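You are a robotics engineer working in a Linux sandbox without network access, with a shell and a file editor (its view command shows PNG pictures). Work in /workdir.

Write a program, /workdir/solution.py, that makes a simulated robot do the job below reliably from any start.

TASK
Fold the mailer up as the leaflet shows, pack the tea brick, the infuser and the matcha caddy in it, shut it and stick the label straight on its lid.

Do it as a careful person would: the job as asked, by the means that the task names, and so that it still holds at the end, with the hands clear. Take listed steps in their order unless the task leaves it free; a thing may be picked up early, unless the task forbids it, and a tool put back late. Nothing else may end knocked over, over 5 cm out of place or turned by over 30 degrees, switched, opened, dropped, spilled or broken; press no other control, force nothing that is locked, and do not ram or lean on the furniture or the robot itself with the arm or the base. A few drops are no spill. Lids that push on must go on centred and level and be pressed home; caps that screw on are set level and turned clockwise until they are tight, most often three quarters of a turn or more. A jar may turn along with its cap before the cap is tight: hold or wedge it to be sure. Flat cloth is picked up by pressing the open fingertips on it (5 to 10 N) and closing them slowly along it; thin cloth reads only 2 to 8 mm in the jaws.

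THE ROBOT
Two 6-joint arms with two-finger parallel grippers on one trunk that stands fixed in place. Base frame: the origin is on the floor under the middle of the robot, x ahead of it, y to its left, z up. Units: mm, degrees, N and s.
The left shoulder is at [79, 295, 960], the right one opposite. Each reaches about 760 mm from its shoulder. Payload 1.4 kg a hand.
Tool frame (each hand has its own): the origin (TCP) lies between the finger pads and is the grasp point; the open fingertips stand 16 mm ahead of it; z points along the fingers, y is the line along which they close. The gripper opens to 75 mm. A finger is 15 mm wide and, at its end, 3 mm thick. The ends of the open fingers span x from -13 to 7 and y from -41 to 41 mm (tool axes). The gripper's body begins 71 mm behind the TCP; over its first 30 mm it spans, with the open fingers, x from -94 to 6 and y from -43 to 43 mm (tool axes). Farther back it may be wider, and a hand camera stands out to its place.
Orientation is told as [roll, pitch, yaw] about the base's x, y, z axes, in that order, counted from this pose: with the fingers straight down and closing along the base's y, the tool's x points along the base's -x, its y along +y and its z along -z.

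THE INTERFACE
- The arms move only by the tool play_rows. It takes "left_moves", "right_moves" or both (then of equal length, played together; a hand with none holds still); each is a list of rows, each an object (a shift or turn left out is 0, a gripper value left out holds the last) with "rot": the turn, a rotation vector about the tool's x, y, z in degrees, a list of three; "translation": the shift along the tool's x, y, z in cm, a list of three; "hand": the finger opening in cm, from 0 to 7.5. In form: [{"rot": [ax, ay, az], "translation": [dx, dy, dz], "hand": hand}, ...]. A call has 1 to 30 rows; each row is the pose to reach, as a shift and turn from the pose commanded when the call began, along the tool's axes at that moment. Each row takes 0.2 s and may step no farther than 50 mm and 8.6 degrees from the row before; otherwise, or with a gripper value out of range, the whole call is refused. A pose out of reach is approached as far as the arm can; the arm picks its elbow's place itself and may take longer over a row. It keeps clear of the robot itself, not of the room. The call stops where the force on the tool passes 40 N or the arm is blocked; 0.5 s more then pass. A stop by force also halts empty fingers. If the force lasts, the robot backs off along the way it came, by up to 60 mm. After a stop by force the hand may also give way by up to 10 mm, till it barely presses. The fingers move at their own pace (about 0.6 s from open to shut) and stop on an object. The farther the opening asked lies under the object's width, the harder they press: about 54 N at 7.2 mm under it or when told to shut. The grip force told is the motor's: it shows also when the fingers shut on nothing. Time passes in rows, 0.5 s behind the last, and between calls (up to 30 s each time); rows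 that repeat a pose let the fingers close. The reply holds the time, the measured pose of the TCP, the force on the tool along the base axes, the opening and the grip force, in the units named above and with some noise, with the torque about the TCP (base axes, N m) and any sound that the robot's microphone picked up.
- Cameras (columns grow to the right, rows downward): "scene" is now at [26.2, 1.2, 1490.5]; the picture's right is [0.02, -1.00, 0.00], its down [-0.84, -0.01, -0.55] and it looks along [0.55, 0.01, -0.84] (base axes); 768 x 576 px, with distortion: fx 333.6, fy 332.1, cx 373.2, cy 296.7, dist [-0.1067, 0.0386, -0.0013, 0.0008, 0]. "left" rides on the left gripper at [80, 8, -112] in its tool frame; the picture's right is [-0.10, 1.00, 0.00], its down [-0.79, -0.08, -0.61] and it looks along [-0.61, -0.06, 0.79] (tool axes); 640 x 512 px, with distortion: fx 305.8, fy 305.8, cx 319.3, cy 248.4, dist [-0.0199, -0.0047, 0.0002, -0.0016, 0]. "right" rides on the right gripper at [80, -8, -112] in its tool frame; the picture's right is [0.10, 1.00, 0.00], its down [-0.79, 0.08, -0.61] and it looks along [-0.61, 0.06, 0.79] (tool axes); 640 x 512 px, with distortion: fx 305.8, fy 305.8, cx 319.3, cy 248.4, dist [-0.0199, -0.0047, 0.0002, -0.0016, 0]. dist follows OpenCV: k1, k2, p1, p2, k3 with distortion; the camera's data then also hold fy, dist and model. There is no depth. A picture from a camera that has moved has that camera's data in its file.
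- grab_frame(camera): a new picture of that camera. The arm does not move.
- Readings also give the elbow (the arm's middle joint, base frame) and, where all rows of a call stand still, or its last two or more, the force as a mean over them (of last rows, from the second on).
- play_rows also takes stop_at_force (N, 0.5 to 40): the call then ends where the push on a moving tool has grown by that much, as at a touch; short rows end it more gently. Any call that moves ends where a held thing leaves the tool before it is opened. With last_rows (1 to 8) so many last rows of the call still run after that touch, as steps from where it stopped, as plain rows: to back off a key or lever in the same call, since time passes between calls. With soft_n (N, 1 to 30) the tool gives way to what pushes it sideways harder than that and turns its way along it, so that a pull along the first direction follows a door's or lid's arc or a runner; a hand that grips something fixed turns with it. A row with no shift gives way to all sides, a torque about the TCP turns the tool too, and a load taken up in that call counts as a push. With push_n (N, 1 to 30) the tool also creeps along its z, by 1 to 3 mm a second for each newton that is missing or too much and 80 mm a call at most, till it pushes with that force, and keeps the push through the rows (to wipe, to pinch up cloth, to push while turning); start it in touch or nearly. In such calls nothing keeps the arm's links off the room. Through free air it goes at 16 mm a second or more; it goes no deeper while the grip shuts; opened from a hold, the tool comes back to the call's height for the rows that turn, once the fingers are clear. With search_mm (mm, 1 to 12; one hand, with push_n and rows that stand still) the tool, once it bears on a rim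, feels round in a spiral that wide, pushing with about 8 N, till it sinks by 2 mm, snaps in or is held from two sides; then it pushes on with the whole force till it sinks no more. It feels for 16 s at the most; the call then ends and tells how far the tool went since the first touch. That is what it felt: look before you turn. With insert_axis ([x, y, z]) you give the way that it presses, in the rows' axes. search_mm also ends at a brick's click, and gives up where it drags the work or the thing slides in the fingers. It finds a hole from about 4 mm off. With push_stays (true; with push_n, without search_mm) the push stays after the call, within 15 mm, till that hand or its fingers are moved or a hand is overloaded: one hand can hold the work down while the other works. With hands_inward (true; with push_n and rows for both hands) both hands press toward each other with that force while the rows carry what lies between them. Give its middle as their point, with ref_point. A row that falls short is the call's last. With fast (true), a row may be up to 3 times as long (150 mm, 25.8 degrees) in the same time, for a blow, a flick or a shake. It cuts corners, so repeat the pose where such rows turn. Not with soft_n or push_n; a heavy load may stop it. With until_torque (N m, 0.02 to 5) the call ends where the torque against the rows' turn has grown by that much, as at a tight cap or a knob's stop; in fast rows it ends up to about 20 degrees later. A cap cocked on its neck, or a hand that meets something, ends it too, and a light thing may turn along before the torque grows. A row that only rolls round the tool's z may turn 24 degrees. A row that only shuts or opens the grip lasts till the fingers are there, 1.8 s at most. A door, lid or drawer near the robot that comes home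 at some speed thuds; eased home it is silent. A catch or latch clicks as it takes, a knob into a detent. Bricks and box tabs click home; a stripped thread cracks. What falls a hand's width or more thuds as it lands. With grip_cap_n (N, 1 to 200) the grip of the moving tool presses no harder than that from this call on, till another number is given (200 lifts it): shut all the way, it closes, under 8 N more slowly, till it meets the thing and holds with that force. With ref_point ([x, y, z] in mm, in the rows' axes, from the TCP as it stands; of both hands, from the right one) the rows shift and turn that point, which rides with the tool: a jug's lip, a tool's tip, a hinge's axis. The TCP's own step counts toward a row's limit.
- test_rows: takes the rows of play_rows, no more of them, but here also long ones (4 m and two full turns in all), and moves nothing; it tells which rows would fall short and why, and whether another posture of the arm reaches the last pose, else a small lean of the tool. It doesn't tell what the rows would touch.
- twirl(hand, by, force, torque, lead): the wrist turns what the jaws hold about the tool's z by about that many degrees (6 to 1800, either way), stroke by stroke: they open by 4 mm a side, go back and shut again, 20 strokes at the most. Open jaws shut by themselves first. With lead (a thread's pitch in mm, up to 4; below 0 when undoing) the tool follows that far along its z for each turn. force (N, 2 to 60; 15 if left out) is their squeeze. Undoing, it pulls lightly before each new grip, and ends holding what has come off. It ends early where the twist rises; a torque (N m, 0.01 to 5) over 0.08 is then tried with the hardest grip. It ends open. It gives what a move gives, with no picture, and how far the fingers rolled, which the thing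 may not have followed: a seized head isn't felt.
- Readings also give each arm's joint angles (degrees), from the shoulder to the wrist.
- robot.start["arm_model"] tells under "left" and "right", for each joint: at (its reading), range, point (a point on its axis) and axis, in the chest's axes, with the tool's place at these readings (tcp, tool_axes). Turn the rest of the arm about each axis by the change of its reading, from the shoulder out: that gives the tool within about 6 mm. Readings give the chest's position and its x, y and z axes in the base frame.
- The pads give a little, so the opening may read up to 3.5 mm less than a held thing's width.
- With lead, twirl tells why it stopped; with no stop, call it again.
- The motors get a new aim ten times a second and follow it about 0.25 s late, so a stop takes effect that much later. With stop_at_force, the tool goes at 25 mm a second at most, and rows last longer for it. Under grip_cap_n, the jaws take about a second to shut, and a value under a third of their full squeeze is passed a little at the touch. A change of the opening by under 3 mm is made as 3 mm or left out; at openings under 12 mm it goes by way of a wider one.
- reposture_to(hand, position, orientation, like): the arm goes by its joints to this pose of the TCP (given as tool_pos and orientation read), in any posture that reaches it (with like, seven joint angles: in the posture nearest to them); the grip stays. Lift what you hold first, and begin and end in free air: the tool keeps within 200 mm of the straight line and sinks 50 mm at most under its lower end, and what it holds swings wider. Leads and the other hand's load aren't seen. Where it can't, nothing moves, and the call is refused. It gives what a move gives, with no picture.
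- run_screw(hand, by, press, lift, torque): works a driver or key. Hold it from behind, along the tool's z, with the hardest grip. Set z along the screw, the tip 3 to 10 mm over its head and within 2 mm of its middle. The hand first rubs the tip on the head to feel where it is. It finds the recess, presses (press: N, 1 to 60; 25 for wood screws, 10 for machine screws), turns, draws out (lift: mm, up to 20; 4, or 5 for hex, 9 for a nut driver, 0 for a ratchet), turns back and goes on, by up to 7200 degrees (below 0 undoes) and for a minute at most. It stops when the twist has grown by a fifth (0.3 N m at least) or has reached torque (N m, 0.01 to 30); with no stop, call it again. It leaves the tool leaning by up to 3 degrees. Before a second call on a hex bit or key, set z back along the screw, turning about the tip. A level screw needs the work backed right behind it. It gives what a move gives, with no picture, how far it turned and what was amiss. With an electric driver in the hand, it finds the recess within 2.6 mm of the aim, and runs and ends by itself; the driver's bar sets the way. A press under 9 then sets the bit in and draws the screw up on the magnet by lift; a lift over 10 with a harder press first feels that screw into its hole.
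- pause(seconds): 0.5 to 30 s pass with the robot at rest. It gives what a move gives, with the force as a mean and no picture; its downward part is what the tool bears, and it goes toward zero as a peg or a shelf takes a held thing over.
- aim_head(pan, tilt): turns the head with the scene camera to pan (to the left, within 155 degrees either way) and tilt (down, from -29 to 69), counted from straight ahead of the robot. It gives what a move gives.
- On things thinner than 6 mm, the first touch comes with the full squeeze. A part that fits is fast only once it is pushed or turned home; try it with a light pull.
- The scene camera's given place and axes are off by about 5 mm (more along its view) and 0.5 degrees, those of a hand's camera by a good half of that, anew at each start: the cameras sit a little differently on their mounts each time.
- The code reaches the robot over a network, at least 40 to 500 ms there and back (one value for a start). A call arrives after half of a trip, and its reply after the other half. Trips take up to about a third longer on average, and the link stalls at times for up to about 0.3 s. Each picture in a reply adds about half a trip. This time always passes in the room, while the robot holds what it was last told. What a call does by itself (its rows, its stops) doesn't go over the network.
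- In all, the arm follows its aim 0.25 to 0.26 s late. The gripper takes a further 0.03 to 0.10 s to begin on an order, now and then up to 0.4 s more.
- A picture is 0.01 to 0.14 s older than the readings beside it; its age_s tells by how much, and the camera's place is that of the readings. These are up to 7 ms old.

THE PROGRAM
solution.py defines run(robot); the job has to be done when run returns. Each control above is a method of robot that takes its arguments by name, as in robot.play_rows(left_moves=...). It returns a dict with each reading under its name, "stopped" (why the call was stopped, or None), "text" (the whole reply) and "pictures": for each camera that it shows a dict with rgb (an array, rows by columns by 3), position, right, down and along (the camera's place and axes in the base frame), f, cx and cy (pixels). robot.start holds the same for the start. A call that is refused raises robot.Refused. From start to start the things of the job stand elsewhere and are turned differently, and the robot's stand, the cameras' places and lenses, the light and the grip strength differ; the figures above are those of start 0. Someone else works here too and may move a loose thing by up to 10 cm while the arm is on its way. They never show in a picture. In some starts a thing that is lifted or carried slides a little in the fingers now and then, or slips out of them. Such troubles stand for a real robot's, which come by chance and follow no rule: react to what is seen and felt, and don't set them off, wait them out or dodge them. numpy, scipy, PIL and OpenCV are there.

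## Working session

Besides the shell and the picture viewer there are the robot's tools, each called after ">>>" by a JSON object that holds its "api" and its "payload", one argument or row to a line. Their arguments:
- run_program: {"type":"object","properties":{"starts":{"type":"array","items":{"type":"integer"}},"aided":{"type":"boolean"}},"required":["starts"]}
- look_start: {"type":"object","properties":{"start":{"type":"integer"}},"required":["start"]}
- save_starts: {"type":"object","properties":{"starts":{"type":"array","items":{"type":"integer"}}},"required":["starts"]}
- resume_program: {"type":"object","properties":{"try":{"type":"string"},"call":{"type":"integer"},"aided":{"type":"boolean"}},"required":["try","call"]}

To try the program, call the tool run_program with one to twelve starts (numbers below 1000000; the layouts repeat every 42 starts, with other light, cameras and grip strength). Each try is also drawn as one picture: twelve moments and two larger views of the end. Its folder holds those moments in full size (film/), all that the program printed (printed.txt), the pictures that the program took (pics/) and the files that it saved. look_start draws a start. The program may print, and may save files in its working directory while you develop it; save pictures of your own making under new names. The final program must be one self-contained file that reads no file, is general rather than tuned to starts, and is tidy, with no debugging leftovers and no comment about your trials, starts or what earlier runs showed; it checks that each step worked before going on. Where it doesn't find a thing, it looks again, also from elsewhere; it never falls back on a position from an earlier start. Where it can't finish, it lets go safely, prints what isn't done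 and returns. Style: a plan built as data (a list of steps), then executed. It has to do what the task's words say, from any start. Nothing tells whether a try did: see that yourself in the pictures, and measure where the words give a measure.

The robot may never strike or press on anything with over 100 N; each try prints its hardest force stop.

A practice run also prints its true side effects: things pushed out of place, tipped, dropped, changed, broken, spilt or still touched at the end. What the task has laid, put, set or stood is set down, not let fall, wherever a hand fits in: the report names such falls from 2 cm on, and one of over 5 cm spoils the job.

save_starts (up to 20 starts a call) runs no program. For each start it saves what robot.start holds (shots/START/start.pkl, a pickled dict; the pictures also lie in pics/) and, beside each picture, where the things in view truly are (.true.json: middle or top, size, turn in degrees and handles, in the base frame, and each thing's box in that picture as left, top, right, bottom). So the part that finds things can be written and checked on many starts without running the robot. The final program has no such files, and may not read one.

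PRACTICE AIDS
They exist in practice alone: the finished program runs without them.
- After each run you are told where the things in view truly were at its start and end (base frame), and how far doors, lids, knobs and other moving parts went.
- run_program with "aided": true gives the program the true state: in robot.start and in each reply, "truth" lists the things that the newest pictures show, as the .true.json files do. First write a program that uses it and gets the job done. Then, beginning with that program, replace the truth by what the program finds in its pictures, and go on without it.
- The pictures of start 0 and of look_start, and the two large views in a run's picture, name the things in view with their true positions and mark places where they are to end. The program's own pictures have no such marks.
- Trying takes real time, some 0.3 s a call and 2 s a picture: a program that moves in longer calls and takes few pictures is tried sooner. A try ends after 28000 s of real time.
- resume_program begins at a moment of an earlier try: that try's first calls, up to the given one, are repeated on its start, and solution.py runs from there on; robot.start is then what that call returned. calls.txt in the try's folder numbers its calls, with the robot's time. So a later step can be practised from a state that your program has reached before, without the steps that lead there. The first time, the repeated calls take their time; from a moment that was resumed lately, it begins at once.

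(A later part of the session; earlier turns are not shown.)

>>> {"api": "run_program", "payload": {
  "starts": [31,22,25,26,29,27,73,64,68,45,65,63],
  "aided": true
}}

```text
start 31: the program ran to its end; ended at 749 s after 392 calls; force stops 1, the hardest at 40 N; side effects: none; picture: runs/109_start31/film.png
truly, at the start (base frame, mm): mailer middle [322.0, 12.0, 741.0], turned -110.0 degrees; tea brick middle [405.0, 365.0, 755.0], turned -115.0 degrees; mailer inside top [326.0, 11.0, 743.0], turned -110.0 degrees; infuser middle [479.0, 328.0, 757.0], turned -119.0 degrees; matcha caddy middle [340.0, 412.0, 757.0], turned -119.0 degrees; label middle [353.0, -322.0, 815.0], turned -88.0 degrees; mailer right outer wall middle [281.0, -102.0, 741.0], turned to -0.0 degrees (shut 90.0, open 0.0); mailer right front ear middle [206.0, -68.0, 741.0], turned to -0.0 degrees (shut 90.0, open 0.0); order tray middle [411.0, 366.0, 744.0], turned -119.0 degrees; mailer right wall top middle [270.0, -131.0, 741.0], turned to 0.0 degrees (shut 90.0, open 0.0); mailer front wall middle [244.0, 40.0, 741.0], turned to 0.0 degrees (shut 90.0, open 0.0); mailer right inner wall middle [260.0, -159.0, 741.0], turned to 0.0 degrees (shut 90.0, open 0.0); mailer right back ear middle [360.0, -123.0, 741.0], turned to 0.0 degrees (shut 90.0, open 0.0); mailer back wall middle [400.0, -16.0, 741.0], turned to -0.0 degrees (shut 90.0, open 0.0); mailer left inner wall middle [384.0, 183.0, 741.0], turned to 0.0 degrees (shut 90.0, open 0.0); mailer right lid wing middle [443.0, -140.0, 741.0], turned to 0.0 degrees (shut 90.0, open 0.0)
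truly, at the end (base frame, mm): mailer middle [387.0, 28.0, 741.0], turned -90.0 degrees; label middle [388.0, 7.0, 796.0], turned -90.0 degrees; mailer left wall top middle [388.0, 118.0, 797.0], turned to 80.8 degrees (shut 90.0, open 0.0); mailer right wall top middle [387.0, -62.0, 797.0], turned to 80.6 degrees (shut 90.0, open 0.0); mailer left outer wall middle [388.0, 122.0, 769.0], turned to 89.6 degrees (shut 90.0, open 0.0); mailer left inner wall middle [388.0, 115.0, 771.0], turned to 98.4 degrees (shut 90.0, open 0.0); mailer right outer wall middle [387.0, -65.0, 769.0], turned to 89.6 degrees (shut 90.0, open 0.0); mailer right inner wall middle [387.0, -58.0, 771.0], turned to 98.6 degrees (shut 90.0, open 0.0); label feeder middle [393.0, -321.0, 777.0], turned -88.0 degrees; order tray middle [411.0, 366.0, 744.0], turned -119.0 degrees; mailer lid middle [388.0, 28.0, 794.0], turned to 91.4 degrees (shut 90.0, open 0.0); mailer back wall middle [442.0, 28.0, 769.0], turned to 91.0 degrees (shut 90.0, open 0.0); mailer front wall middle [332.0, 28.0, 769.0], turned to 89.4 degrees (shut 90.0, open 0.0); mailer leaflet middle [787.0, -25.0, 873.0], turned -98.0 degrees
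truly, parts that move: mailer right outer wall turns from 90 (shut) to 0 (open) degrees: -0 at the start, -0.1 to 90.2 on the way, 89.6 at the end; mailer right front ear turns from 90 (shut) to 0 (open) degrees: -0 at the start, -5.2 to 154.1 on the way, 89.5 at the end; mailer right wall top turns from 90 (shut) to 0 (open) degrees: 0 at the start, 0 to 98.5 on the way, 80.6 at the end; mailer front wall turns from 90 (shut) to 0 (open) degrees: 0 at the start, 0 to 138 on the way, 89.4 at the end; mailer right inner wall turns from 90 (shut) to 0 (open) degrees: 0 at the start, 0 to 111.6 on the way, 98.6 at the end; mailer right back ear turns from 90 (shut) to 0 (open) degrees: 0 at the start, -72.6 to 158.1 on the way, 89.5 at the end; mailer back wall turns from 90 (shut) to 0 (open) degrees: -0 at the start, -0.9 to 160.6 on the way, 91 at the end; mailer left inner wall turns from 90 (shut) to 0 (open) degrees: 0 at the start, 0 to 108.5 on the way, 98.4 at the end

start 22: the program ran to its end; ended at 774 s after 382 calls; force stops 0; side effects: none; picture: runs/109_start22/film.png
truly, at the start (base frame, mm): mailer middle [474.0, 64.0, 741.0], turned -97.0 degrees; tea brick middle [613.0, 381.0, 755.0], turned 101.0 degrees; mailer inside top [478.0, 64.0, 743.0], turned -97.0 degrees; infuser middle [531.0, 366.0, 757.0], turned 97.0 degrees; matcha caddy middle [694.0, 382.0, 757.0], turned 97.0 degrees; label middle [547.0, -242.0, 815.0], turned -109.0 degrees; mailer right front ear middle [380.0, -40.0, 741.0], turned to -0.0 degrees (shut 90.0, open 0.0); mailer left front ear middle [406.0, 187.0, 741.0], turned to -0.0 degrees (shut 90.0, open 0.0); mailer left inner wall middle [495.0, 245.0, 741.0], turned to 0.0 degrees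 (shut 90.0, open 0.0); mailer front wall middle [392.0, 74.0, 741.0], turned to 0.0 degrees (shut 90.0, open 0.0); mailer left wall top middle [492.0, 215.0, 741.0], turned to 0.0 degrees (shut 90.0, open 0.0); mailer left outer wall middle [488.0, 184.0, 741.0], turned to -0.0 degrees (shut 90.0, open 0.0); mailer right outer wall middle [460.0, -56.0, 741.0], turned to -0.0 degrees (shut 90.0, open 0.0); mailer right wall top middle [457.0, -87.0, 741.0], turned to 0.0 degrees (shut 90.0, open 0.0); mailer right inner wall middle [453.0, -117.0, 741.0], turned to 0.0 degrees (shut 90.0, open 0.0); mailer left back ear middle [569.0, 168.0, 741.0], turned to 0.0 degrees (shut 90.0, open 0.0)
truly, at the end (base frame, mm): mailer middle [417.0, 29.0, 741.0], turned -88.0 degrees; label middle [417.0, 7.0, 796.0], turned -88.0 degrees; mailer left wall top middle [413.0, 119.0, 797.0], turned to 81.3 degrees (shut 90.0, open 0.0); mailer right wall top middle [420.0, -61.0, 797.0], turned to 80.3 degrees (shut 90.0, open 0.0); mailer left outer wall middle [413.0, 122.0, 769.0], turned to 89.6 degrees (shut 90.0, open 0.0); mailer left inner wall middle [413.0, 115.0, 771.0], turned to 97.8 degrees (shut 90.0, open 0.0); mailer right outer wall middle [421.0, -65.0, 769.0], turned to 89.6 degrees (shut 90.0, open 0.0); mailer right inner wall middle [420.0, -58.0, 771.0], turned to 98.8 degrees (shut 90.0, open 0.0); mailer lid middle [417.0, 29.0, 794.0], turned to 91.5 degrees (shut 90.0, open 0.0); label feeder middle [585.0, -255.0, 777.0], turned -109.0 degrees; mailer tuck flap middle [364.0, 26.0, 768.0], turned to 88.0 degrees (shut 90.0, open 0.0); mailer front wall middle [361.0, 26.0, 769.0], turned to 89.4 degrees (shut 90.0, open 0.0); mailer back wall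 middle [472.0, 31.0, 769.0], turned to 91.0 degrees (shut 90.0, open 0.0); order tray middle [610.0, 376.0, 744.0], turned 97.0 degrees
truly, parts that move: mailer right front ear turns from 90 (shut) to 0 (open) degrees: -0 at the start, -10.6 to 154.1 on the way, 89.5 at the end; mailer left front ear turns from 90 (shut) to 0 (open) degrees: -0 at the start, -10.6 to 154.3 on the way, 89.5 at the end; mailer left inner wall turns from 90 (shut) to 0 (open) degrees: 0 at the start, 0 to 105.8 on the way, 97.8 at the end; mailer front wall turns from 90 (shut) to 0 (open) degrees: 0 at the start, 0 to 139.8 on the way, 89.4 at the end; mailer left wall top turns from 90 (shut) to 0 (open) degrees: 0 at the start, 0 to 98.2 on the way, 81.3 at the end; mailer left outer wall turns from 90 (shut) to 0 (open) degrees: -0 at the start, -0 to 90 on the way, 89.6 at the end; mailer right outer wall turns from 90 (shut) to 0 (open) degrees: -0 at the start, -0.1 to 90.1 on the way, 89.6 at the end; mailer right wall top turns from 90 (shut) to 0 (open) degrees: 0 at the start, 0 to 98.3 on the way, 80.3 at the end

start 25: the program ran to its end; ended at 876 s after 411 calls; force stops 0; side effects: none; picture: runs/109_start25/film.png
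truly, at the start (base frame, mm): mailer middle [438.0, 117.0, 741.0], turned -99.0 degrees; tea brick middle [544.0, 462.0, 755.0], turned -78.0 degrees; mailer inside top [442.0, 117.0, 743.0], turned -99.0 degrees; infuser middle [626.0, 477.0, 757.0], turned -82.0 degrees; matcha caddy middle [464.0, 460.0, 757.0], turned -82.0 degrees; label middle [508.0, -214.0, 815.0], turned -87.0 degrees; label feeder middle [548.0, -211.0, 777.0], turned -87.0 degrees; mailer right inner wall middle [410.0, -63.0, 741.0], turned to 0.0 degrees (shut 90.0, open 0.0); mailer right wall top middle [414.0, -33.0, 741.0], turned to 0.0 degrees (shut 90.0, open 0.0); mailer right outer wall middle [419.0, -2.0, 741.0], turned to -0.0 degrees (shut 90.0, open 0.0); mailer right front ear middle [339.0, 17.0, 741.0], turned to -0.0 degrees (shut 90.0, open 0.0)
truly, at the end (base frame, mm): mailer middle [396.0, 53.0, 741.0], turned -91.0 degrees; label middle [396.0, 33.0, 796.0], turned -90.0 degrees; mailer left wall top middle [397.0, 143.0, 797.0], turned to 80.9 degrees (shut 90.0, open 0.0); mailer right wall top middle [395.0, -38.0, 797.0], turned to 81.4 degrees (shut 90.0, open 0.0); mailer left outer wall middle [398.0, 146.0, 769.0], turned to 89.6 degrees (shut 90.0, open 0.0); mailer left inner wall middle [397.0, 139.0, 771.0], turned to 98.2 degrees (shut 90.0, open 0.0); mailer right outer wall middle [395.0, -41.0, 769.0], turned to 89.6 degrees (shut 90.0, open 0.0); mailer right inner wall middle [395.0, -34.0, 771.0], turned to 97.8 degrees (shut 90.0, open 0.0); label feeder middle [548.0, -211.0, 777.0], turned -87.0 degrees; mailer lid middle [397.0, 53.0, 794.0], turned to 91.5 degrees (shut 90.0, open 0.0); mailer back wall middle [451.0, 52.0, 769.0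], turned to 91.0 degrees (shut 90.0, open 0.0); mailer front wall middle [340.0, 53.0, 769.0], turned to 89.4 degrees (shut 90.0, open 0.0); order tray middle [549.0, 466.0, 744.0], turned -82.0 degrees
truly, parts that move: mailer right inner wall turns from 90 (shut) to 0 (open) degrees: 0 at the start, 0 to 111.4 on the way, 97.8 at the end; mailer right wall top turns from 90 (shut) to 0 (open) degrees: 0 at the start, 0 to 98.4 on the way, 81.4 at the end; mailer right outer wall turns from 90 (shut) to 0 (open) degrees: -0 at the start, -0.1 to 90 on the way, 89.6 at the end; mailer right front ear turns from 90 (shut) to 0 (open) degrees: -0 at the start, -2.1 to 154.3 on the way, 89.5 at the end; mailer left front ear turns from 90 (shut) to 0 (open) degrees: -0 at the start, -2.1 to 155.6 on the way, 89.5 at the end; mailer left inner wall turns from 90 (shut) to 0 (open) degrees: 0 at the start, 0 to 112.3 on the way, 98.2 at the end; mailer left wall top turns from 90 (shut) to 0 (open) degrees: 0 at the start, 0 to 98.1 on the way, 80.9 at the end; mailer left outer wall turns from 90 (shut) to 0 (open) degrees: -0 at the start, -0 to 90.1 on the way, 89.6 at the end

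start 26: the program ran to its end; ended at 847 s after 372 calls; force stops 0; side effects: none; picture: runs/109_start26/film.png
truly, at the start (base frame, mm): mailer middle [471.0, -66.0, 741.0], turned -75.0 degrees; tea brick middle [540.0, 288.0, 755.0], turned -106.0 degrees; mailer inside top [475.0, -65.0, 743.0], turned -75.0 degrees; infuser middle [619.0, 264.0, 757.0], turned -110.0 degrees; matcha caddy middle [468.0, 323.0, 757.0], turned -110.0 degrees; label middle [482.0, -355.0, 815.0], turned -112.0 degrees; label feeder middle [519.0, -370.0, 777.0], turned -112.0 degrees; mailer right front ear middle [422.0, -197.0, 741.0], turned to -0.0 degrees (shut 90.0, open 0.0); mailer right inner wall middle [518.0, -242.0, 741.0], turned to 0.0 degrees (shut 90.0, open 0.0); mailer right wall top middle [510.0, -213.0, 741.0], turned to 0.0 degrees (shut 90.0, open 0.0); mailer right outer wall middle [502.0, -183.0, 741.0], turned to -0.0 degrees (shut 90.0, open 0.0); order tray middle [546.0, 290.0, 744.0], turned -110.0 degrees; mailer front wall middle [391.0, -87.0, 741.0], turned to 0.0 degrees (shut 90.0, open 0.0)
truly, at the end (base frame, mm): mailer middle [388.0, -15.0, 741.0], turned -89.0 degrees; label middle [387.0, -35.0, 796.0], turned -90.0 degrees; mailer left wall top middle [387.0, 75.0, 797.0], turned to 81.0 degrees (shut 90.0, open 0.0); mailer right wall top middle [389.0, -105.0, 797.0], turned to 81.3 degrees (shut 90.0, open 0.0); mailer left outer wall middle [387.0, 79.0, 769.0], turned to 89.6 degrees (shut 90.0, open 0.0); mailer right outer wall middle [389.0, -108.0, 769.0], turned to 89.6 degrees (shut 90.0, open 0.0); mailer left inner wall middle [387.0, 71.0, 771.0], turned to 98.2 degrees (shut 90.0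, open 0.0); mailer right inner wall middle [389.0, -101.0, 771.0], turned to 97.9 degrees (shut 90.0, open 0.0); label feeder middle [519.0, -370.0, 777.0], turned -112.0 degrees; mailer lid middle [389.0, -15.0, 794.0], turned to 91.5 degrees (shut 90.0, open 0.0); order tray middle [546.0, 290.0, 744.0], turned -110.0 degrees; mailer back wall middle [443.0, -14.0, 769.0], turned to 91.0 degrees (shut 90.0, open 0.0); mailer front wall middle [332.0, -16.0, 769.0], turned to 89.4 degrees (shut 90.0, open 0.0)
truly, parts that move: mailer right front ear turns from 90 (shut) to 0 (open) degrees: -0 at the start, -12.5 to 153.5 on the way, 89.5 at the end; mailer right inner wall turns from 90 (shut) to 0 (open) degrees: 0 at the start, 0 to 107.3 on the way, 97.9 at the end; mailer right wall top turns from 90 (shut) to 0 (open) degrees: 0 at the start, 0 to 98.4 on the way, 81.3 at the end; mailer right outer wall turns from 90 (shut) to 0 (open) degrees: -0 at the start, -0.1 to 90.2 on the way, 89.6 at the end; mailer front wall turns from 90 (shut) to 0 (open) degrees: 0 at the start, 0 to 140.8 on the way, 89.4 at the end; mailer left outer wall turns from 90 (shut) to 0 (open) degrees: -0 at the start, -0 to 90 on the way, 89.6 at the end; mailer left wall top turns from 90 (shut) to 0 (open) degrees: 0.1 at the start, 0 to 98.1 on the way, 81 at the end; mailer left inner wall turns from 90 (shut) to 0 (open) degrees: 0 at the start, 0 to 110.9 on the way, 98.2 at the end

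start 29: the program ran to its end; ended at 788 s after 386 calls; force stops 0; side effects: none; picture: runs/109_start29/film.png
truly, at the start (base frame, mm): mailer middle [475.0, 47.0, 741.0], turned -106.0 degrees; tea brick middle [545.0, 354.0, 755.0], turned 89.0 degrees; mailer inside top [479.0, 46.0, 743.0], turned -106.0 degrees; infuser middle [462.0, 356.0, 757.0], turned 85.0 degrees; matcha caddy middle [624.0, 338.0, 757.0], turned 85.0 degrees; label middle [534.0, -300.0, 815.0], turned -107.0 degrees; label feeder middle [572.0, -311.0, 777.0], turned -107.0 degrees; mailer right inner wall middle [423.0, -128.0, 741.0], turned to 0.0 degrees (shut 90.0, open 0.0); mailer right wall top middle [432.0, -99.0, 741.0], turned to 0.0 degrees (shut 90.0, open 0.0); mailer right outer wall middle [441.0, -69.0, 741.0], turned to -0.0 degrees (shut 90.0, open 0.0); mailer right front ear middle [364.0, -39.0, 741.0], turned to -0.0 degrees (shut 90.0, open 0.0); order tray middle [540.0, 350.0, 744.0], turned 85.0 degrees; mailer right back ear middle [521.0, -85.0, 741.0], turned to 0.0 degrees (shut 90.0, open 0.0)
truly, at the end (base frame, mm): mailer middle [435.0, 19.0, 741.0], turned -91.0 degrees; label middle [435.0, -1.0, 796.0], turned -91.0 degrees; mailer left wall top middle [436.0, 109.0, 797.0], turned to 80.7 degrees (shut 90.0, open 0.0); mailer right wall top middle [433.0, -71.0, 797.0], turned to 80.6 degrees (shut 90.0, open 0.0); mailer left outer wall middle [436.0, 112.0, 769.0], turned to 89.6 degrees (shut 90.0, open 0.0); mailer right outer wall middle [433.0, -75.0, 769.0], turned to 89.6 degrees (shut 90.0, open 0.0); mailer left inner wall middle [436.0, 105.0, 771.0], turned to 98.5 degrees (shut 90.0, open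 0.0); mailer right inner wall middle [433.0, -67.0, 771.0], turned to 98.5 degrees (shut 90.0, open 0.0); mailer lid middle [435.0, 19.0, 794.0], turned to 91.5 degrees (shut 90.0, open 0.0); mailer front wall middle [379.0, 20.0, 769.0], turned to 89.4 degrees (shut 90.0, open 0.0); mailer tuck flap middle [382.0, 20.0, 768.0], turned to 88.0 degrees (shut 90.0, open 0.0); order tray middle [540.0, 350.0, 744.0], turned 85.0 degrees; label feeder middle [572.0, -311.0, 777.0], turned -107.0 degrees; mailer back wall middle [490.0, 18.0, 769.0], turned to 91.0 degrees (shut 90.0, open 0.0)
truly, parts that move: mailer right inner wall turns from 90 (shut) to 0 (open) degrees: 0 at the start, 0 to 113.1 on the way, 98.5 at the end; mailer right wall top turns from 90 (shut) to 0 (open) degrees: 0 at the start, 0 to 98.7 on the way, 80.6 at the end; mailer right outer wall turns from 90 (shut) to 0 (open) degrees: -0 at the start, -0.1 to 90.3 on the way, 89.6 at the end; mailer right front ear turns from 90 (shut) to 0 (open) degrees: -0 at the start, -12.2 to 154.7 on the way, 89.5 at the end; mailer right back ear turns from 90 (shut) to 0 (open) degrees: 0 at the start, -70.9 to 159.4 on the way, 89.5 at the end; mailer left front ear turns from 90 (shut) to 0 (open) degrees: -0 at the start, -12.2 to 153.9 on the way, 89.5 at the end; mailer left inner wall turns from 90 (shut) to 0 (open) degrees: 0 at the start, 0 to 109.8 on the way, 98.5 at the end; mailer left wall top turns from 90 (shut) to 0 (open) degrees: 0 at the start, 0 to 98 on the way, 80.7 at the end

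start 27: the program ran to its end; ended at 755 s after 401 calls; force stops 0; side effects: none; picture: runs/109_start27/film.png
truly, at the start (base frame, mm): mailer middle [306.0, -12.0, 741.0], turned -84.0 degrees; tea brick middle [354.0, 318.0, 755.0], turned -84.0 degrees; mailer inside top [310.0, -11.0, 743.0], turned -84.0 degrees; infuser middle [437.0, 324.0, 757.0], turned -88.0 degrees; matcha caddy middle [273.0, 324.0, 757.0], turned -88.0 degrees; label middle [310.0, -390.0, 815.0], turned -90.0 degrees; mailer right outer wall middle [319.0, -132.0, 741.0], turned to -0.0 degrees (shut 90.0, open 0.0); mailer left inner wall middle [286.0, 170.0, 741.0], turned to 0.0 degrees (shut 90.0, open 0.0); mailer right wall top middle [323.0, -162.0, 741.0], turned to 0.0 degrees (shut 90.0, open 0.0); mailer right back ear middle [400.0, -116.0, 741.0], turned to 0.0 degrees (shut 90.0, open 0.0); mailer left wall top middle [289.0, 139.0, 741.0], turned to 0.0 degrees (shut 90.0, open 0.0); mailer right front ear middle [237.0, -134.0, 741.0], turned to -0.0 degrees (shut 90.0, open 0.0); mailer right inner wall middle [326.0, -193.0, 741.0], turned to 0.0 degrees (shut 90.0, open 0.0); mailer left back ear middle [375.0, 111.0, 741.0], turned to 0.0 degrees (shut 90.0, open 0.0); mailer left outer wall middle [293.0, 109.0, 741.0], turned to -0.0 degrees (shut 90.0, open 0.0); order tray middle [359.0, 322.0, 744.0], turned -88.0 degrees
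truly, at the end (base frame, mm): mailer middle [395.0, 24.0, 741.0], turned -91.0 degrees; label middle [394.0, 2.0, 796.0], turned -91.0 degrees; mailer left wall top middle [396.0, 114.0, 797.0], turned to 80.9 degrees (shut 90.0, open 0.0); mailer right wall top middle [395.0, -67.0, 797.0], turned to 81.0 degrees (shut 90.0, open 0.0); mailer left outer wall middle [396.0, 117.0, 769.0], turned to 89.6 degrees (shut 90.0, open 0.0); mailer left inner wall middle [396.0, 110.0, 771.0], turned to 98.3 degrees (shut 90.0, open 0.0); mailer right outer wall middle [394.0, -70.0, 769.0], turned to 89.6 degrees (shut 90.0, open 0.0); mailer right inner wall middle [395.0, -63.0, 771.0], turned to 98.2 degrees (shut 90.0, open 0.0); order tray middle [359.0, 322.0, 744.0], turned -88.0 degrees; mailer lid middle [396.0, 24.0, 794.0], turned to 91.5 degrees (shut 90.0, open 0.0); label feeder middle [350.0, -390.0, 777.0], turned -90.0 degrees; mailer back wall middle [450.0, 23.0, 769.0], turned to 91.0 degrees (shut 90.0, open 0.0); mailer front wall middle [340.0, 24.0, 769.0], turned to 89.4 degrees (shut 90.0, open 0.0); mailer leaflet middle [731.0, 10.0, 873.0], turned -80.0 degrees
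truly, parts that move: mailer right outer wall turns from 90 (shut) to 0 (open) degrees: -0 at the start, -0.1 to 90.1 on the way, 89.6 at the end; mailer left inner wall turns from 90 (shut) to 0 (open) degrees: 0 at the start, 0 to 112.1 on the way, 98.3 at the end; mailer right wall top turns from 90 (shut) to 0 (open) degrees: 0 at the start, 0 to 98.5 on the way, 81 at the end; mailer right back ear turns from 90 (shut) to 0 (open) degrees: 0 at the start, -72.3 to 155.5 on the way, 89.5 at the end; mailer left wall top turns from 90 (shut) to 0 (open) degrees: 0 at the start, 0 to 98 on the way, 80.9 at the end; mailer right front ear turns from 90 (shut) to 0 (open) degrees: -0 at the start, -5.6 to 154.7 on the way, 89.5 at the end; mailer right inner wall turns from 90 (shut) to 0 (open) degrees: 0 at the start, 0 to 104.3 on the way, 98.2 at the end; mailer left back ear turns from 90 (shut) to 0 (open) degrees: 0 at the start, -72.6 to 157.8 on the way, 89.5 at the end

start 73: the program ran to its end; ended at 830 s after 378 calls; force stops 0; side effects: none; picture: runs/109_start73/film.png
truly, at the start (base frame, mm): mailer middle [322.0, 12.0, 741.0], turned -110.0 degrees; tea brick middle [405.0, 365.0, 755.0], turned -115.0 degrees; mailer inside top [326.0, 11.0, 743.0], turned -110.0 degrees; infuser middle [479.0, 328.0, 757.0], turned -119.0 degrees; matcha caddy middle [340.0, 412.0, 757.0], turned -119.0 degrees; label middle [353.0, -322.0, 815.0], turned -88.0 degrees; mailer front wall middle [244.0, 40.0, 741.0], turned to 0.0 degrees (shut 90.0, open 0.0); mailer right outer wall middle [281.0, -102.0, 741.0], turned to -0.0 degrees (shut 90.0, open 0.0); mailer right front ear middle [206.0, -68.0, 741.0], turned to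 -0.0 degrees (shut 90.0, open 0.0); mailer right wall top middle [270.0, -131.0, 741.0], turned to 0.0 degrees (shut 90.0, open 0.0); mailer back wall middle [400.0, -16.0, 741.0], turned to -0.0 degrees (shut 90.0, open 0.0); mailer right back ear middle [360.0, -123.0, 741.0], turned to 0.0 degrees (shut 90.0, open 0.0); mailer right inner wall middle [260.0, -159.0, 741.0], turned to 0.0 degrees (shut 90.0, open 0.0); mailer left front ear middle [284.0, 147.0, 741.0], turned to -0.0 degrees (shut 90.0, open 0.0); mailer left outer wall middle [363.0, 126.0, 741.0], turned to -0.0 degrees (shut 90.0, open 0.0); mailer left back ear middle [438.0, 92.0, 741.0], turned to 0.0 degrees (shut 90.0, open 0.0)
truly, at the end (base frame, mm): mailer middle [399.0, 23.0, 741.0], turned -91.0 degrees; label middle [400.0, 2.0, 796.0], turned -91.0 degrees; mailer left wall top middle [400.0, 113.0, 797.0], turned to 80.7 degrees (shut 90.0, open 0.0); mailer right wall top middle [398.0, -67.0, 797.0], turned to 81.3 degrees (shut 90.0, open 0.0); mailer left outer wall middle [400.0, 117.0, 769.0], turned to 89.6 degrees (shut 90.0, open 0.0); mailer left inner wall middle [400.0, 110.0, 771.0], turned to 98.4 degrees (shut 90.0, open 0.0); mailer right outer wall middle [398.0, -70.0, 769.0], turned to 89.6 degrees (shut 90.0, open 0.0); mailer right inner wall middle [398.0, -63.0, 771.0], turned to 97.9 degrees (shut 90.0, open 0.0); label feeder middle [393.0, -321.0, 777.0], turned -88.0 degrees; order tray middle [411.0, 366.0, 744.0], turned -119.0 degrees; mailer lid middle [400.0, 23.0, 794.0], turned to 91.5 degrees (shut 90.0, open 0.0); mailer back wall middle [454.0, 23.0, 769.0], turned to 91.0 degrees (shut 90.0, open 0.0); mailer front wall middle [343.0,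 24.0, 769.0], turned to 89.4 degrees (shut 90.0, open 0.0); mailer leaflet middle [787.0, -25.0, 873.0], turned -98.0 degrees
truly, parts that move: mailer front wall turns from 90 (shut) to 0 (open) degrees: 0 at the start, 0 to 137.2 on the way, 89.4 at the end; mailer right outer wall turns from 90 (shut) to 0 (open) degrees: -0 at the start, -0.1 to 90.3 on the way, 89.6 at the end; mailer right front ear turns from 90 (shut) to 0 (open) degrees: -0 at the start, -4 to 154.1 on the way, 89.5 at the end; mailer right wall top turns from 90 (shut) to 0 (open) degrees: 0 at the start, -0.1 to 98.3 on the way, 81.3 at the end; mailer back wall turns from 90 (shut) to 0 (open) degrees: -0 at the start, -0.6 to 159.8 on the way, 91 at the end; mailer right back ear turns from 90 (shut) to 0 (open) degrees: 0 at the start, -69.7 to 158.7 on the way, 89.5 at the end; mailer right inner wall turns from 90 (shut) to 0 (open) degrees: 0 at the start, 0 to 111 on the way, 97.9 at the end; mailer left front ear turns from 90 (shut) to 0 (open) degrees: -0 at the start, -4 to 154.4 on the way, 89.5 at the end

start 64: the program ran to its end; ended at 781 s after 372 calls; force stops 0; side effects: none; picture: runs/109_start64/film.png
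truly, at the start (base frame, mm): mailer middle [474.0, 64.0, 741.0], turned -97.0 degrees; tea brick middle [613.0, 381.0, 755.0], turned 101.0 degrees; mailer inside top [478.0, 64.0, 743.0], turned -97.0 degrees; infuser middle [531.0, 366.0, 757.0], turned 97.0 degrees; matcha caddy middle [694.0, 382.0, 757.0], turned 97.0 degrees; label middle [547.0, -242.0, 815.0], turned -109.0 degrees; mailer right front ear middle [380.0, -40.0, 741.0], turned to -0.0 degrees (shut 90.0, open 0.0); mailer front wall middle [392.0, 74.0, 741.0], turned to 0.0 degrees (shut 90.0, open 0.0); mailer right wall top middle [457.0, -87.0, 741.0], turned to 0.0 degrees (shut 90.0, open 0.0); mailer right outer wall middle [460.0, -56.0, 741.0], turned to -0.0 degrees (shut 90.0, open 0.0); mailer right inner wall middle [453.0, -117.0, 741.0], turned to 0.0 degrees (shut 90.0, open 0.0); mailer right back ear middle [542.0, -59.0, 741.0], turned to 0.0 degrees (shut 90.0, open 0.0); mailer left front ear middle [406.0, 187.0, 741.0], turned to -0.0 degrees (shut 90.0, open 0.0); mailer back wall middle [557.0, 54.0, 741.0], turned to -0.0 degrees (shut 90.0, open 0.0); mailer left outer wall middle [488.0, 184.0, 741.0], turned to -0.0 degrees (shut 90.0, open 0.0); label feeder middle [585.0, -255.0, 777.0], turned -109.0 degrees
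truly, at the end (base frame, mm): mailer middle [428.0, 34.0, 741.0], turned -92.0 degrees; label middle [430.0, 14.0, 796.0], turned -92.0 degrees; mailer left wall top middle [431.0, 125.0, 797.0], turned to 80.3 degrees (shut 90.0, open 0.0); mailer right wall top middle [425.0, -56.0, 797.0], turned to 81.1 degrees (shut 90.0, open 0.0); mailer left outer wall middle [431.0, 128.0, 769.0], turned to 89.6 degrees (shut 90.0, open 0.0); mailer left inner wall middle [431.0, 121.0, 771.0], turned to 98.8 degrees (shut 90.0, open 0.0); mailer right outer wall middle [425.0, -59.0, 769.0], turned to 89.6 degrees (shut 90.0, open 0.0); mailer right inner wall middle [425.0, -52.0, 771.0], turned to 98.0 degrees (shut 90.0, open 0.0); mailer lid middle [428.0, 34.0, 794.0], turned to 91.5 degrees (shut 90.0, open 0.0); label feeder middle [585.0, -255.0, 777.0], turned -109.0 degrees; mailer front wall middle [372.0, 36.0, 769.0], turned to 89.4 degrees (shut 90.0, open 0.0); mailer tuck flap middle [375.0, 36.0, 768.0], turned to 88.0 degrees (shut 90.0, open 0.0); mailer back wall middle [483.0, 33.0, 769.0], turned to 91.0 degrees (shut 90.0, open 0.0); order tray middle [609.0, 376.0, 744.0], turned 97.0 degrees
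truly, parts that move: mailer right front ear turns from 90 (shut) to 0 (open) degrees: -0 at the start, -5.2 to 153.8 on the way, 89.5 at the end; mailer front wall turns from 90 (shut) to 0 (open) degrees: 0 at the start, 0 to 137.9 on the way, 89.4 at the end; mailer right wall top turns from 90 (shut) to 0 (open) degrees: 0 at the start, 0 to 98.4 on the way, 81.1 at the end; mailer right outer wall turns from 90 (shut) to 0 (open) degrees: -0 at the start, -0.1 to 90.2 on the way, 89.6 at the end; mailer right inner wall turns from 90 (shut) to 0 (open) degrees: 0 at the start, 0 to 107 on the way, 98 at the end; mailer right back ear turns from 90 (shut) to 0 (open) degrees: 0 at the start, -63.8 to 156.6 on the way, 89.5 at the end; mailer left front ear turns from 90 (shut) to 0 (open) degrees: -0 at the start, -5.2 to 155.3 on the way, 89.5 at the end; mailer back wall turns from 90 (shut) to 0 (open) degrees: -0 at the start, -0.7 to 158.4 on the way, 91 at the end

start 68: the program ran to its end; ended at 797 s after 391 calls; force stops 0; side effects: none; picture: runs/109_start68/film.png
truly, at the start (base frame, mm): mailer middle [471.0, -66.0, 741.0], turned -75.0 degrees; tea brick middle [540.0, 288.0, 755.0], turned -106.0 degrees; mailer inside top [475.0, -65.0, 743.0], turned -75.0 degrees; infuser middle [619.0, 264.0, 757.0], turned -110.0 degrees; matcha caddy middle [468.0, 323.0, 757.0], turned -110.0 degrees; label middle [482.0, -355.0, 815.0], turned -112.0 degrees; mailer front wall middle [391.0, -87.0, 741.0], turned to 0.0 degrees (shut 90.0, open 0.0); mailer right front ear middle [422.0, -197.0, 741.0], turned to -0.0 degrees (shut 90.0, open 0.0); mailer left front ear middle [363.0, 24.0, 741.0], turned to -0.0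 degrees (shut 90.0, open 0.0); mailer right outer wall middle [502.0, -183.0, 741.0], turned to -0.0 degrees (shut 90.0, open 0.0); mailer left outer wall middle [441.0, 51.0, 741.0], turned to -0.0 degrees (shut 90.0, open 0.0); mailer right wall top middle [510.0, -213.0, 741.0], turned to 0.0 degrees (shut 90.0, open 0.0); mailer left wall top middle [433.0, 81.0, 741.0], turned to 0.0 degrees (shut 90.0, open 0.0); mailer right inner wall middle [518.0, -242.0, 741.0], turned to 0.0 degrees (shut 90.0, open 0.0); mailer back wall middle [552.0, -45.0, 741.0], turned to -0.0 degrees (shut 90.0, open 0.0); mailer left inner wall middle [425.0, 110.0, 741.0], turned to 0.0 degrees (shut 90.0, open 0.0)
truly, at the end (base frame, mm): mailer middle [387.0, -15.0, 741.0], turned -90.0 degrees; label middle [385.0, -35.0, 796.0], turned -90.0 degrees; mailer left wall top middle [387.0, 75.0, 797.0], turned to 80.9 degrees (shut 90.0, open 0.0); mailer right wall top middle [387.0, -105.0, 797.0], turned to 80.8 degrees (shut 90.0, open 0.0); mailer left outer wall middle [387.0, 78.0, 769.0], turned to 89.6 degrees (shut 90.0, open 0.0); mailer left inner wall middle [387.0, 71.0, 771.0], turned to 98.3 degrees (shut 90.0, open 0.0); mailer right outer wall middle [387.0, -109.0, 769.0], turned to 89.6 degrees (shut 90.0, open 0.0); mailer right inner wall middle [387.0, -102.0, 771.0], turned to 98.4 degrees (shut 90.0, open 0.0); label feeder middle [519.0, -370.0, 777.0], turned -112.0 degrees; mailer lid middle [388.0, -15.0, 794.0], turned to 91.4 degrees (shut 90.0, open 0.0); order tray middle [546.0, 290.0, 744.0], turned -110.0 degrees; mailer back wall middle [442.0, -15.0, 769.0], turned to 91.0 degrees (shut 90.0, open 0.0); mailer front wall middle [331.0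, -15.0, 769.0], turned to 89.4 degrees (shut 90.0, open 0.0)
truly, parts that move: mailer front wall turns from 90 (shut) to 0 (open) degrees: 0 at the start, 0 to 138.8 on the way, 89.4 at the end; mailer right front ear turns from 90 (shut) to 0 (open) degrees: -0 at the start, -7.9 to 154.9 on the way, 89.5 at the end; mailer left front ear turns from 90 (shut) to 0 (open) degrees: -0 at the start, -7.9 to 153.6 on the way, 89.5 at the end; mailer right outer wall turns from 90 (shut) to 0 (open) degrees: -0 at the start, -0.1 to 90.1 on the way, 89.6 at the end; mailer left outer wall turns from 90 (shut) to 0 (open) degrees: -0 at the start, -0 to 89.9 on the way, 89.6 at the end; mailer right wall top turns from 90 (shut) to 0 (open) degrees: 0 at the start, 0 to 98.8 on the way, 80.8 at the end; mailer left wall top turns from 90 (shut) to 0 (open) degrees: 0 at the start, 0 to 98.1 on the way, 80.9 at the end; mailer right inner wall turns from 90 (shut) to 0 (open) degrees: 0 at the start, 0 to 110.7 on the way, 98.4 at the end

start 45: the program ran to its end; ended at 833 s after 399 calls; force stops 0; side effects: none; picture: runs/109_start45/film.png
truly, at the start (base frame, mm): mailer middle [284.0, -55.0, 741.0], turned -71.0 degrees; tea brick middle [408.0, 301.0, 755.0], turned 76.0 degrees; mailer inside top [288.0, -53.0, 743.0], turned -71.0 degrees; infuser middle [328.0, 322.0, 757.0], turned 72.0 degrees; matcha caddy middle [482.0, 268.0, 757.0], turned 72.0 degrees; label middle [299.0, -394.0, 815.0], turned -84.0 degrees; order tray middle [402.0, 298.0, 744.0], turned 72.0 degrees; mailer left back ear middle [324.0, 80.0, 741.0], turned to 0.0 degrees (shut 90.0, open 0.0); mailer left inner wall middle [224.0, 117.0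, 741.0], turned to 0.0 degrees (shut 90.0, open 0.0); mailer left lid wing middle [407.0, 96.0, 741.0], turned to 0.0 degrees (shut 90.0, open 0.0); mailer front wall middle [206.0, -82.0, 741.0], turned to 0.0 degrees (shut 90.0, open 0.0); mailer left wall top middle [234.0, 89.0, 741.0], turned to 0.0 degrees (shut 90.0, open 0.0); mailer back wall middle [363.0, -27.0, 741.0], turned to -0.0 degrees (shut 90.0, open 0.0); mailer left outer wall middle [244.0, 60.0, 741.0], turned to -0.0 degrees (shut 90.0, open 0.0); mailer right outer wall middle [324.0, -169.0, 741.0], turned to -0.0 degrees (shut 90.0, open 0.0); mailer right front ear middle [245.0, -189.0, 741.0], turned to -0.0 degrees (shut 90.0, open 0.0)
truly, at the end (base frame, mm): mailer middle [397.0, 1.0, 741.0], turned -89.0 degrees; label middle [400.0, -21.0, 796.0], turned -89.0 degrees; mailer left wall top middle [395.0, 92.0, 797.0], turned to 81.2 degrees (shut 90.0, open 0.0); mailer right wall top middle [399.0, -89.0, 797.0], turned to 80.7 degrees (shut 90.0, open 0.0); mailer left outer wall middle [395.0, 95.0, 769.0], turned to 89.6 degrees (shut 90.0, open 0.0); mailer right outer wall middle [399.0, -92.0, 769.0], turned to 89.6 degrees (shut 90.0, open 0.0); mailer left inner wall middle [395.0, 88.0, 771.0], turned to 98.0 degrees (shut 90.0, open 0.0); mailer right inner wall middle [399.0, -85.0, 771.0], turned to 98.4 degrees (shut 90.0, open 0.0); order tray middle [402.0, 298.0, 744.0], turned 72.0 degrees; label feeder middle [339.0, -390.0, 777.0], turned -84.0 degrees; mailer lid middle [398.0, 1.0, 794.0], turned to 91.5 degrees (shut 90.0, open 0.0); mailer back wall middle [452.0, 3.0, 769.0], turned to 91.0 degrees (shut 90.0, open 0.0); mailer front wall middle [341.0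, 0.0, 769.0], turned to 89.4 degrees (shut 90.0, open 0.0); mailer leaflet middle [764.0, -80.0, 873.0], turned -91.0 degrees
truly, parts that move: mailer left back ear turns from 90 (shut) to 0 (open) degrees: 0 at the start, -70.5 to 156.1 on the way, 89.5 at the end; mailer left inner wall turns from 90 (shut) to 0 (open) degrees: 0 at the start, 0 to 107.2 on the way, 98 at the end; mailer left lid wing turns from 90 (shut) to 0 (open) degrees: 0 at the start, -0.1 to 163.8 on the way, 96 at the end; mailer front wall turns from 90 (shut) to 0 (open) degrees: 0 at the start, 0 to 136.7 on the way, 89.4 at the end; mailer left wall top turns from 90 (shut) to 0 (open) degrees: 0 at the start, 0 to 98.1 on the way, 81.2 at the end; mailer back wall turns from 90 (shut) to 0 (open) degrees: -0 at the start, -0.9 to 160.1 on the way, 91 at the end; mailer left outer wall turns from 90 (shut) to 0 (open) degrees: -0 at the start, -0 to 89.9 on the way, 89.6 at the end; mailer right outer wall turns from 90 (shut) to 0 (open) degrees: -0 at the start, -0.1 to 90.2 on the way, 89.6 at the end

start 65: the program ran to its end; ended at 547 s after 293 calls; force stops 0; side effects: none; picture: runs/109_start65/film.png
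truly, at the start (base frame, mm): mailer middle [347.0, -49.0, 741.0], turned -108.0 degrees; tea brick middle [455.0, 288.0, 755.0], turned -71.0 degrees; mailer inside top [351.0, -50.0, 743.0], turned -108.0 degrees; infuser middle [535.0, 313.0, 757.0], turned -75.0 degrees; matcha caddy middle [376.0, 276.0, 757.0], turned -75.0 degrees; label middle [348.0, -356.0, 815.0], turned -93.0 degrees; mailer right outer wall middle [310.0, -164.0, 741.0], turned to -0.0 degrees (shut 90.0, open 0.0); mailer front wall middle [269.0, -23.0, 741.0], turned to 0.0 degrees (shut 90.0, open 0.0); mailer right front ear middle [234.0, -132.0, 741.0], turned to -0.0 degrees (shut 90.0, open 0.0); mailer right wall top middle [300.0, -193.0, 741.0], turned to 0.0 degrees (shut 90.0, open 0.0); mailer left inner wall middle [404.0, 124.0, 741.0], turned to 0.0 degrees (shut 90.0, open 0.0); mailer back wall middle [426.0, -74.0, 741.0], turned to -0.0 degrees (shut 90.0, open 0.0); mailer right back ear middle [390.0, -183.0, 741.0], turned to 0.0 degrees (shut 90.0, open 0.0); mailer left front ear middle [305.0, 85.0, 741.0], turned to -0.0 degrees (shut 90.0, open 0.0); mailer left wall top middle [394.0, 96.0, 741.0], turned to 0.0 degrees (shut 90.0, open 0.0); mailer right inner wall middle [291.0, -222.0, 741.0], turned to 0.0 degrees (shut 90.0, open 0.0)
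truly, at the end (base frame, mm): mailer middle [401.0, -13.0, 741.0], turned -89.0 degrees; tea brick middle [479.0, 286.0, 755.0], turned -72.0 degrees; mailer inside top [405.0, -13.0, 743.0], turned -89.0 degrees; matcha caddy middle [376.0, 276.0, 757.0], turned -75.0 degrees; label middle [348.0, -356.0, 815.0], turned -93.0 degrees; mailer left lid wing middle [470.0, 90.0, 850.0], turned to 6.4 degrees (shut 90.0, open 0.0); mailer right lid wing middle [474.0, -114.0, 849.0], turned to 0.0 degrees (shut 90.0, open 0.0); mailer left wall top middle [401.0, 77.0, 797.0], turned to 82.3 degrees (shut 90.0, open 0.0); mailer right wall top middle [402.0, -103.0, 797.0], turned to 80.3 degrees (shut 90.0, open 0.0); mailer left outer wall middle [401.0, 81.0, 769.0], turned to 89.5 degrees (shut 90.0, open 0.0); mailer right outer wall middle [402.0, -106.0, 769.0], turned to 89.6 degrees (shut 90.0, open 0.0); mailer left inner wall middle [401.0, 74.0, 770.0], turned to 96.9 degrees (shut 90.0, open 0.0); mailer right inner wall middle [402.0, -99.0, 771.0], turned to 98.9 degrees (shut 90.0, open 0.0); mailer left back ear middle [432.0, 78.0, 768.0], turned to 89.5 degrees (shut 90.0, open 0.0); mailer left front ear middle [369.0, 77.0, 768.0], turned to 89.5 degrees (shut 90.0, open 0.0); mailer right front ear middle [371.0, -103.0, 768.0], turned to 89.5 degrees (shut 90.0, open 0.0)
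truly, parts that move: mailer right outer wall turns from 90 (shut) to 0 (open) degrees: -0 at the start, -0.1 to 90.2 on the way, 89.6 at the end; mailer front wall turns from 90 (shut) to 0 (open) degrees: 0 at the start, 0 to 139.6 on the way, 89.9 at the end; mailer right front ear turns from 90 (shut) to 0 (open) degrees: -0 at the start, -9.8 to 155.5 on the way, 89.5 at the end; mailer right wall top turns from 90 (shut) to 0 (open) degrees: 0 at the start, 0 to 98.3 on the way, 80.3 at the end; mailer left inner wall turns from 90 (shut) to 0 (open) degrees: 0 at the start, 0 to 110.8 on the way, 96.9 at the end; mailer back wall turns from 90 (shut) to 0 (open) degrees: -0 at the start, -0.8 to 161 on the way, 89.1 at the end; mailer right back ear turns from 90 (shut) to 0 (open) degrees: 0 at the start, -73.4 to 157.2 on the way, 89.5 at the end; mailer left front ear turns from 90 (shut) to 0 (open) degrees: -0 at the start, -9.8 to 153.6 on the way, 89.5 at the end

start 63: the program ran to its end; ended at 753 s after 374 calls; force stops 0; side effects: none; picture: runs/109_start63/film.png
truly, at the start (base frame, mm): mailer middle [296.0, -5.0, 741.0], turned -66.0 degrees; tea brick middle [389.0, 325.0, 755.0], turned 61.0 degrees; mailer inside top [300.0, -4.0, 743.0], turned -66.0 degrees; infuser middle [317.0, 367.0, 757.0], turned 57.0 degrees; matcha caddy middle [451.0, 274.0, 757.0], turned 57.0 degrees; label middle [308.0, -369.0, 815.0], turned -115.0 degrees; mailer front wall middle [221.0, -39.0, 741.0], turned to 0.0 degrees (shut 90.0, open 0.0); mailer right front ear middle [268.0, -143.0, 741.0], turned to -0.0 degrees (shut 90.0, open 0.0); mailer right outer wall middle [345.0, -116.0, 741.0], turned to -0.0 degrees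 (shut 90.0, open 0.0); mailer right wall top middle [358.0, -144.0, 741.0], turned to 0.0 degrees (shut 90.0, open 0.0); mailer back wall middle [372.0, 28.0, 741.0], turned to -0.0 degrees (shut 90.0, open 0.0); mailer left front ear middle [175.0, 66.0, 741.0], turned to -0.0 degrees (shut 90.0, open 0.0); mailer right back ear middle [417.0, -77.0, 741.0], turned to 0.0 degrees (shut 90.0, open 0.0); mailer right inner wall middle [370.0, -172.0, 741.0], turned to 0.0 degrees (shut 90.0, open 0.0); mailer left outer wall middle [247.0, 105.0, 741.0], turned to -0.0 degrees (shut 90.0, open 0.0); order tray middle [382.0, 325.0, 744.0], turned 57.0 degrees
truly, at the end (base frame, mm): mailer middle [397.0, 21.0, 741.0], turned -90.0 degrees; label middle [398.0, -1.0, 796.0], turned -89.0 degrees; mailer left wall top middle [396.0, 111.0, 797.0], turned to 80.6 degrees (shut 90.0, open 0.0); mailer right wall top middle [397.0, -69.0, 797.0], turned to 80.4 degrees (shut 90.0, open 0.0); mailer left outer wall middle [396.0, 115.0, 769.0], turned to 89.6 degrees (shut 90.0, open 0.0); mailer left inner wall middle [396.0, 107.0, 771.0], turned to 98.6 degrees (shut 90.0, open 0.0); mailer right outer wall middle [397.0, -72.0, 769.0], turned to 89.6 degrees (shut 90.0, open 0.0); mailer right inner wall middle [397.0, -65.0, 771.0], turned to 98.7 degrees (shut 90.0, open 0.0); order tray middle [382.0, 325.0, 744.0], turned 57.0 degrees; mailer lid middle [397.0, 21.0, 794.0], turned to 91.5 degrees (shut 90.0, open 0.0); label feeder middle [344.0, -385.0, 777.0], turned -115.0 degrees; mailer back wall middle [452.0, 21.0, 769.0], turned to 91.0 degrees (shut 90.0, open 0.0); mailer front wall middle [341.0, 21.0, 769.0], turned to 89.4 degrees (shut 90.0,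 open 0.0); mailer leaflet middle [760.0, -68.0, 873.0], turned -87.0 degrees
truly, parts that move: mailer front wall turns from 90 (shut) to 0 (open) degrees: 0 at the start, 0 to 136.8 on the way, 89.4 at the end; mailer right front ear turns from 90 (shut) to 0 (open) degrees: -0 at the start, -3.7 to 155.1 on the way, 89.5 at the end; mailer right outer wall turns from 90 (shut) to 0 (open) degrees: -0 at the start, -0.1 to 90.3 on the way, 89.6 at the end; mailer right wall top turns from 90 (shut) to 0 (open) degrees: 0 at the start, 0 to 98.3 on the way, 80.4 at the end; mailer back wall turns from 90 (shut) to 0 (open) degrees: -0 at the start, -0.8 to 160.7 on the way, 91 at the end; mailer left front ear turns from 90 (shut) to 0 (open) degrees: -0 at the start, -3.7 to 152.7 on the way, 89.5 at the end; mailer right back ear turns from 90 (shut) to 0 (open) degrees: 0 at the start, -72.8 to 161.5 on the way, 89.5 at the end; mailer right inner wall turns from 90 (shut) to 0 (open) degrees: 0 at the start, 0 to 110.4 on the way, 98.7 at the end
```

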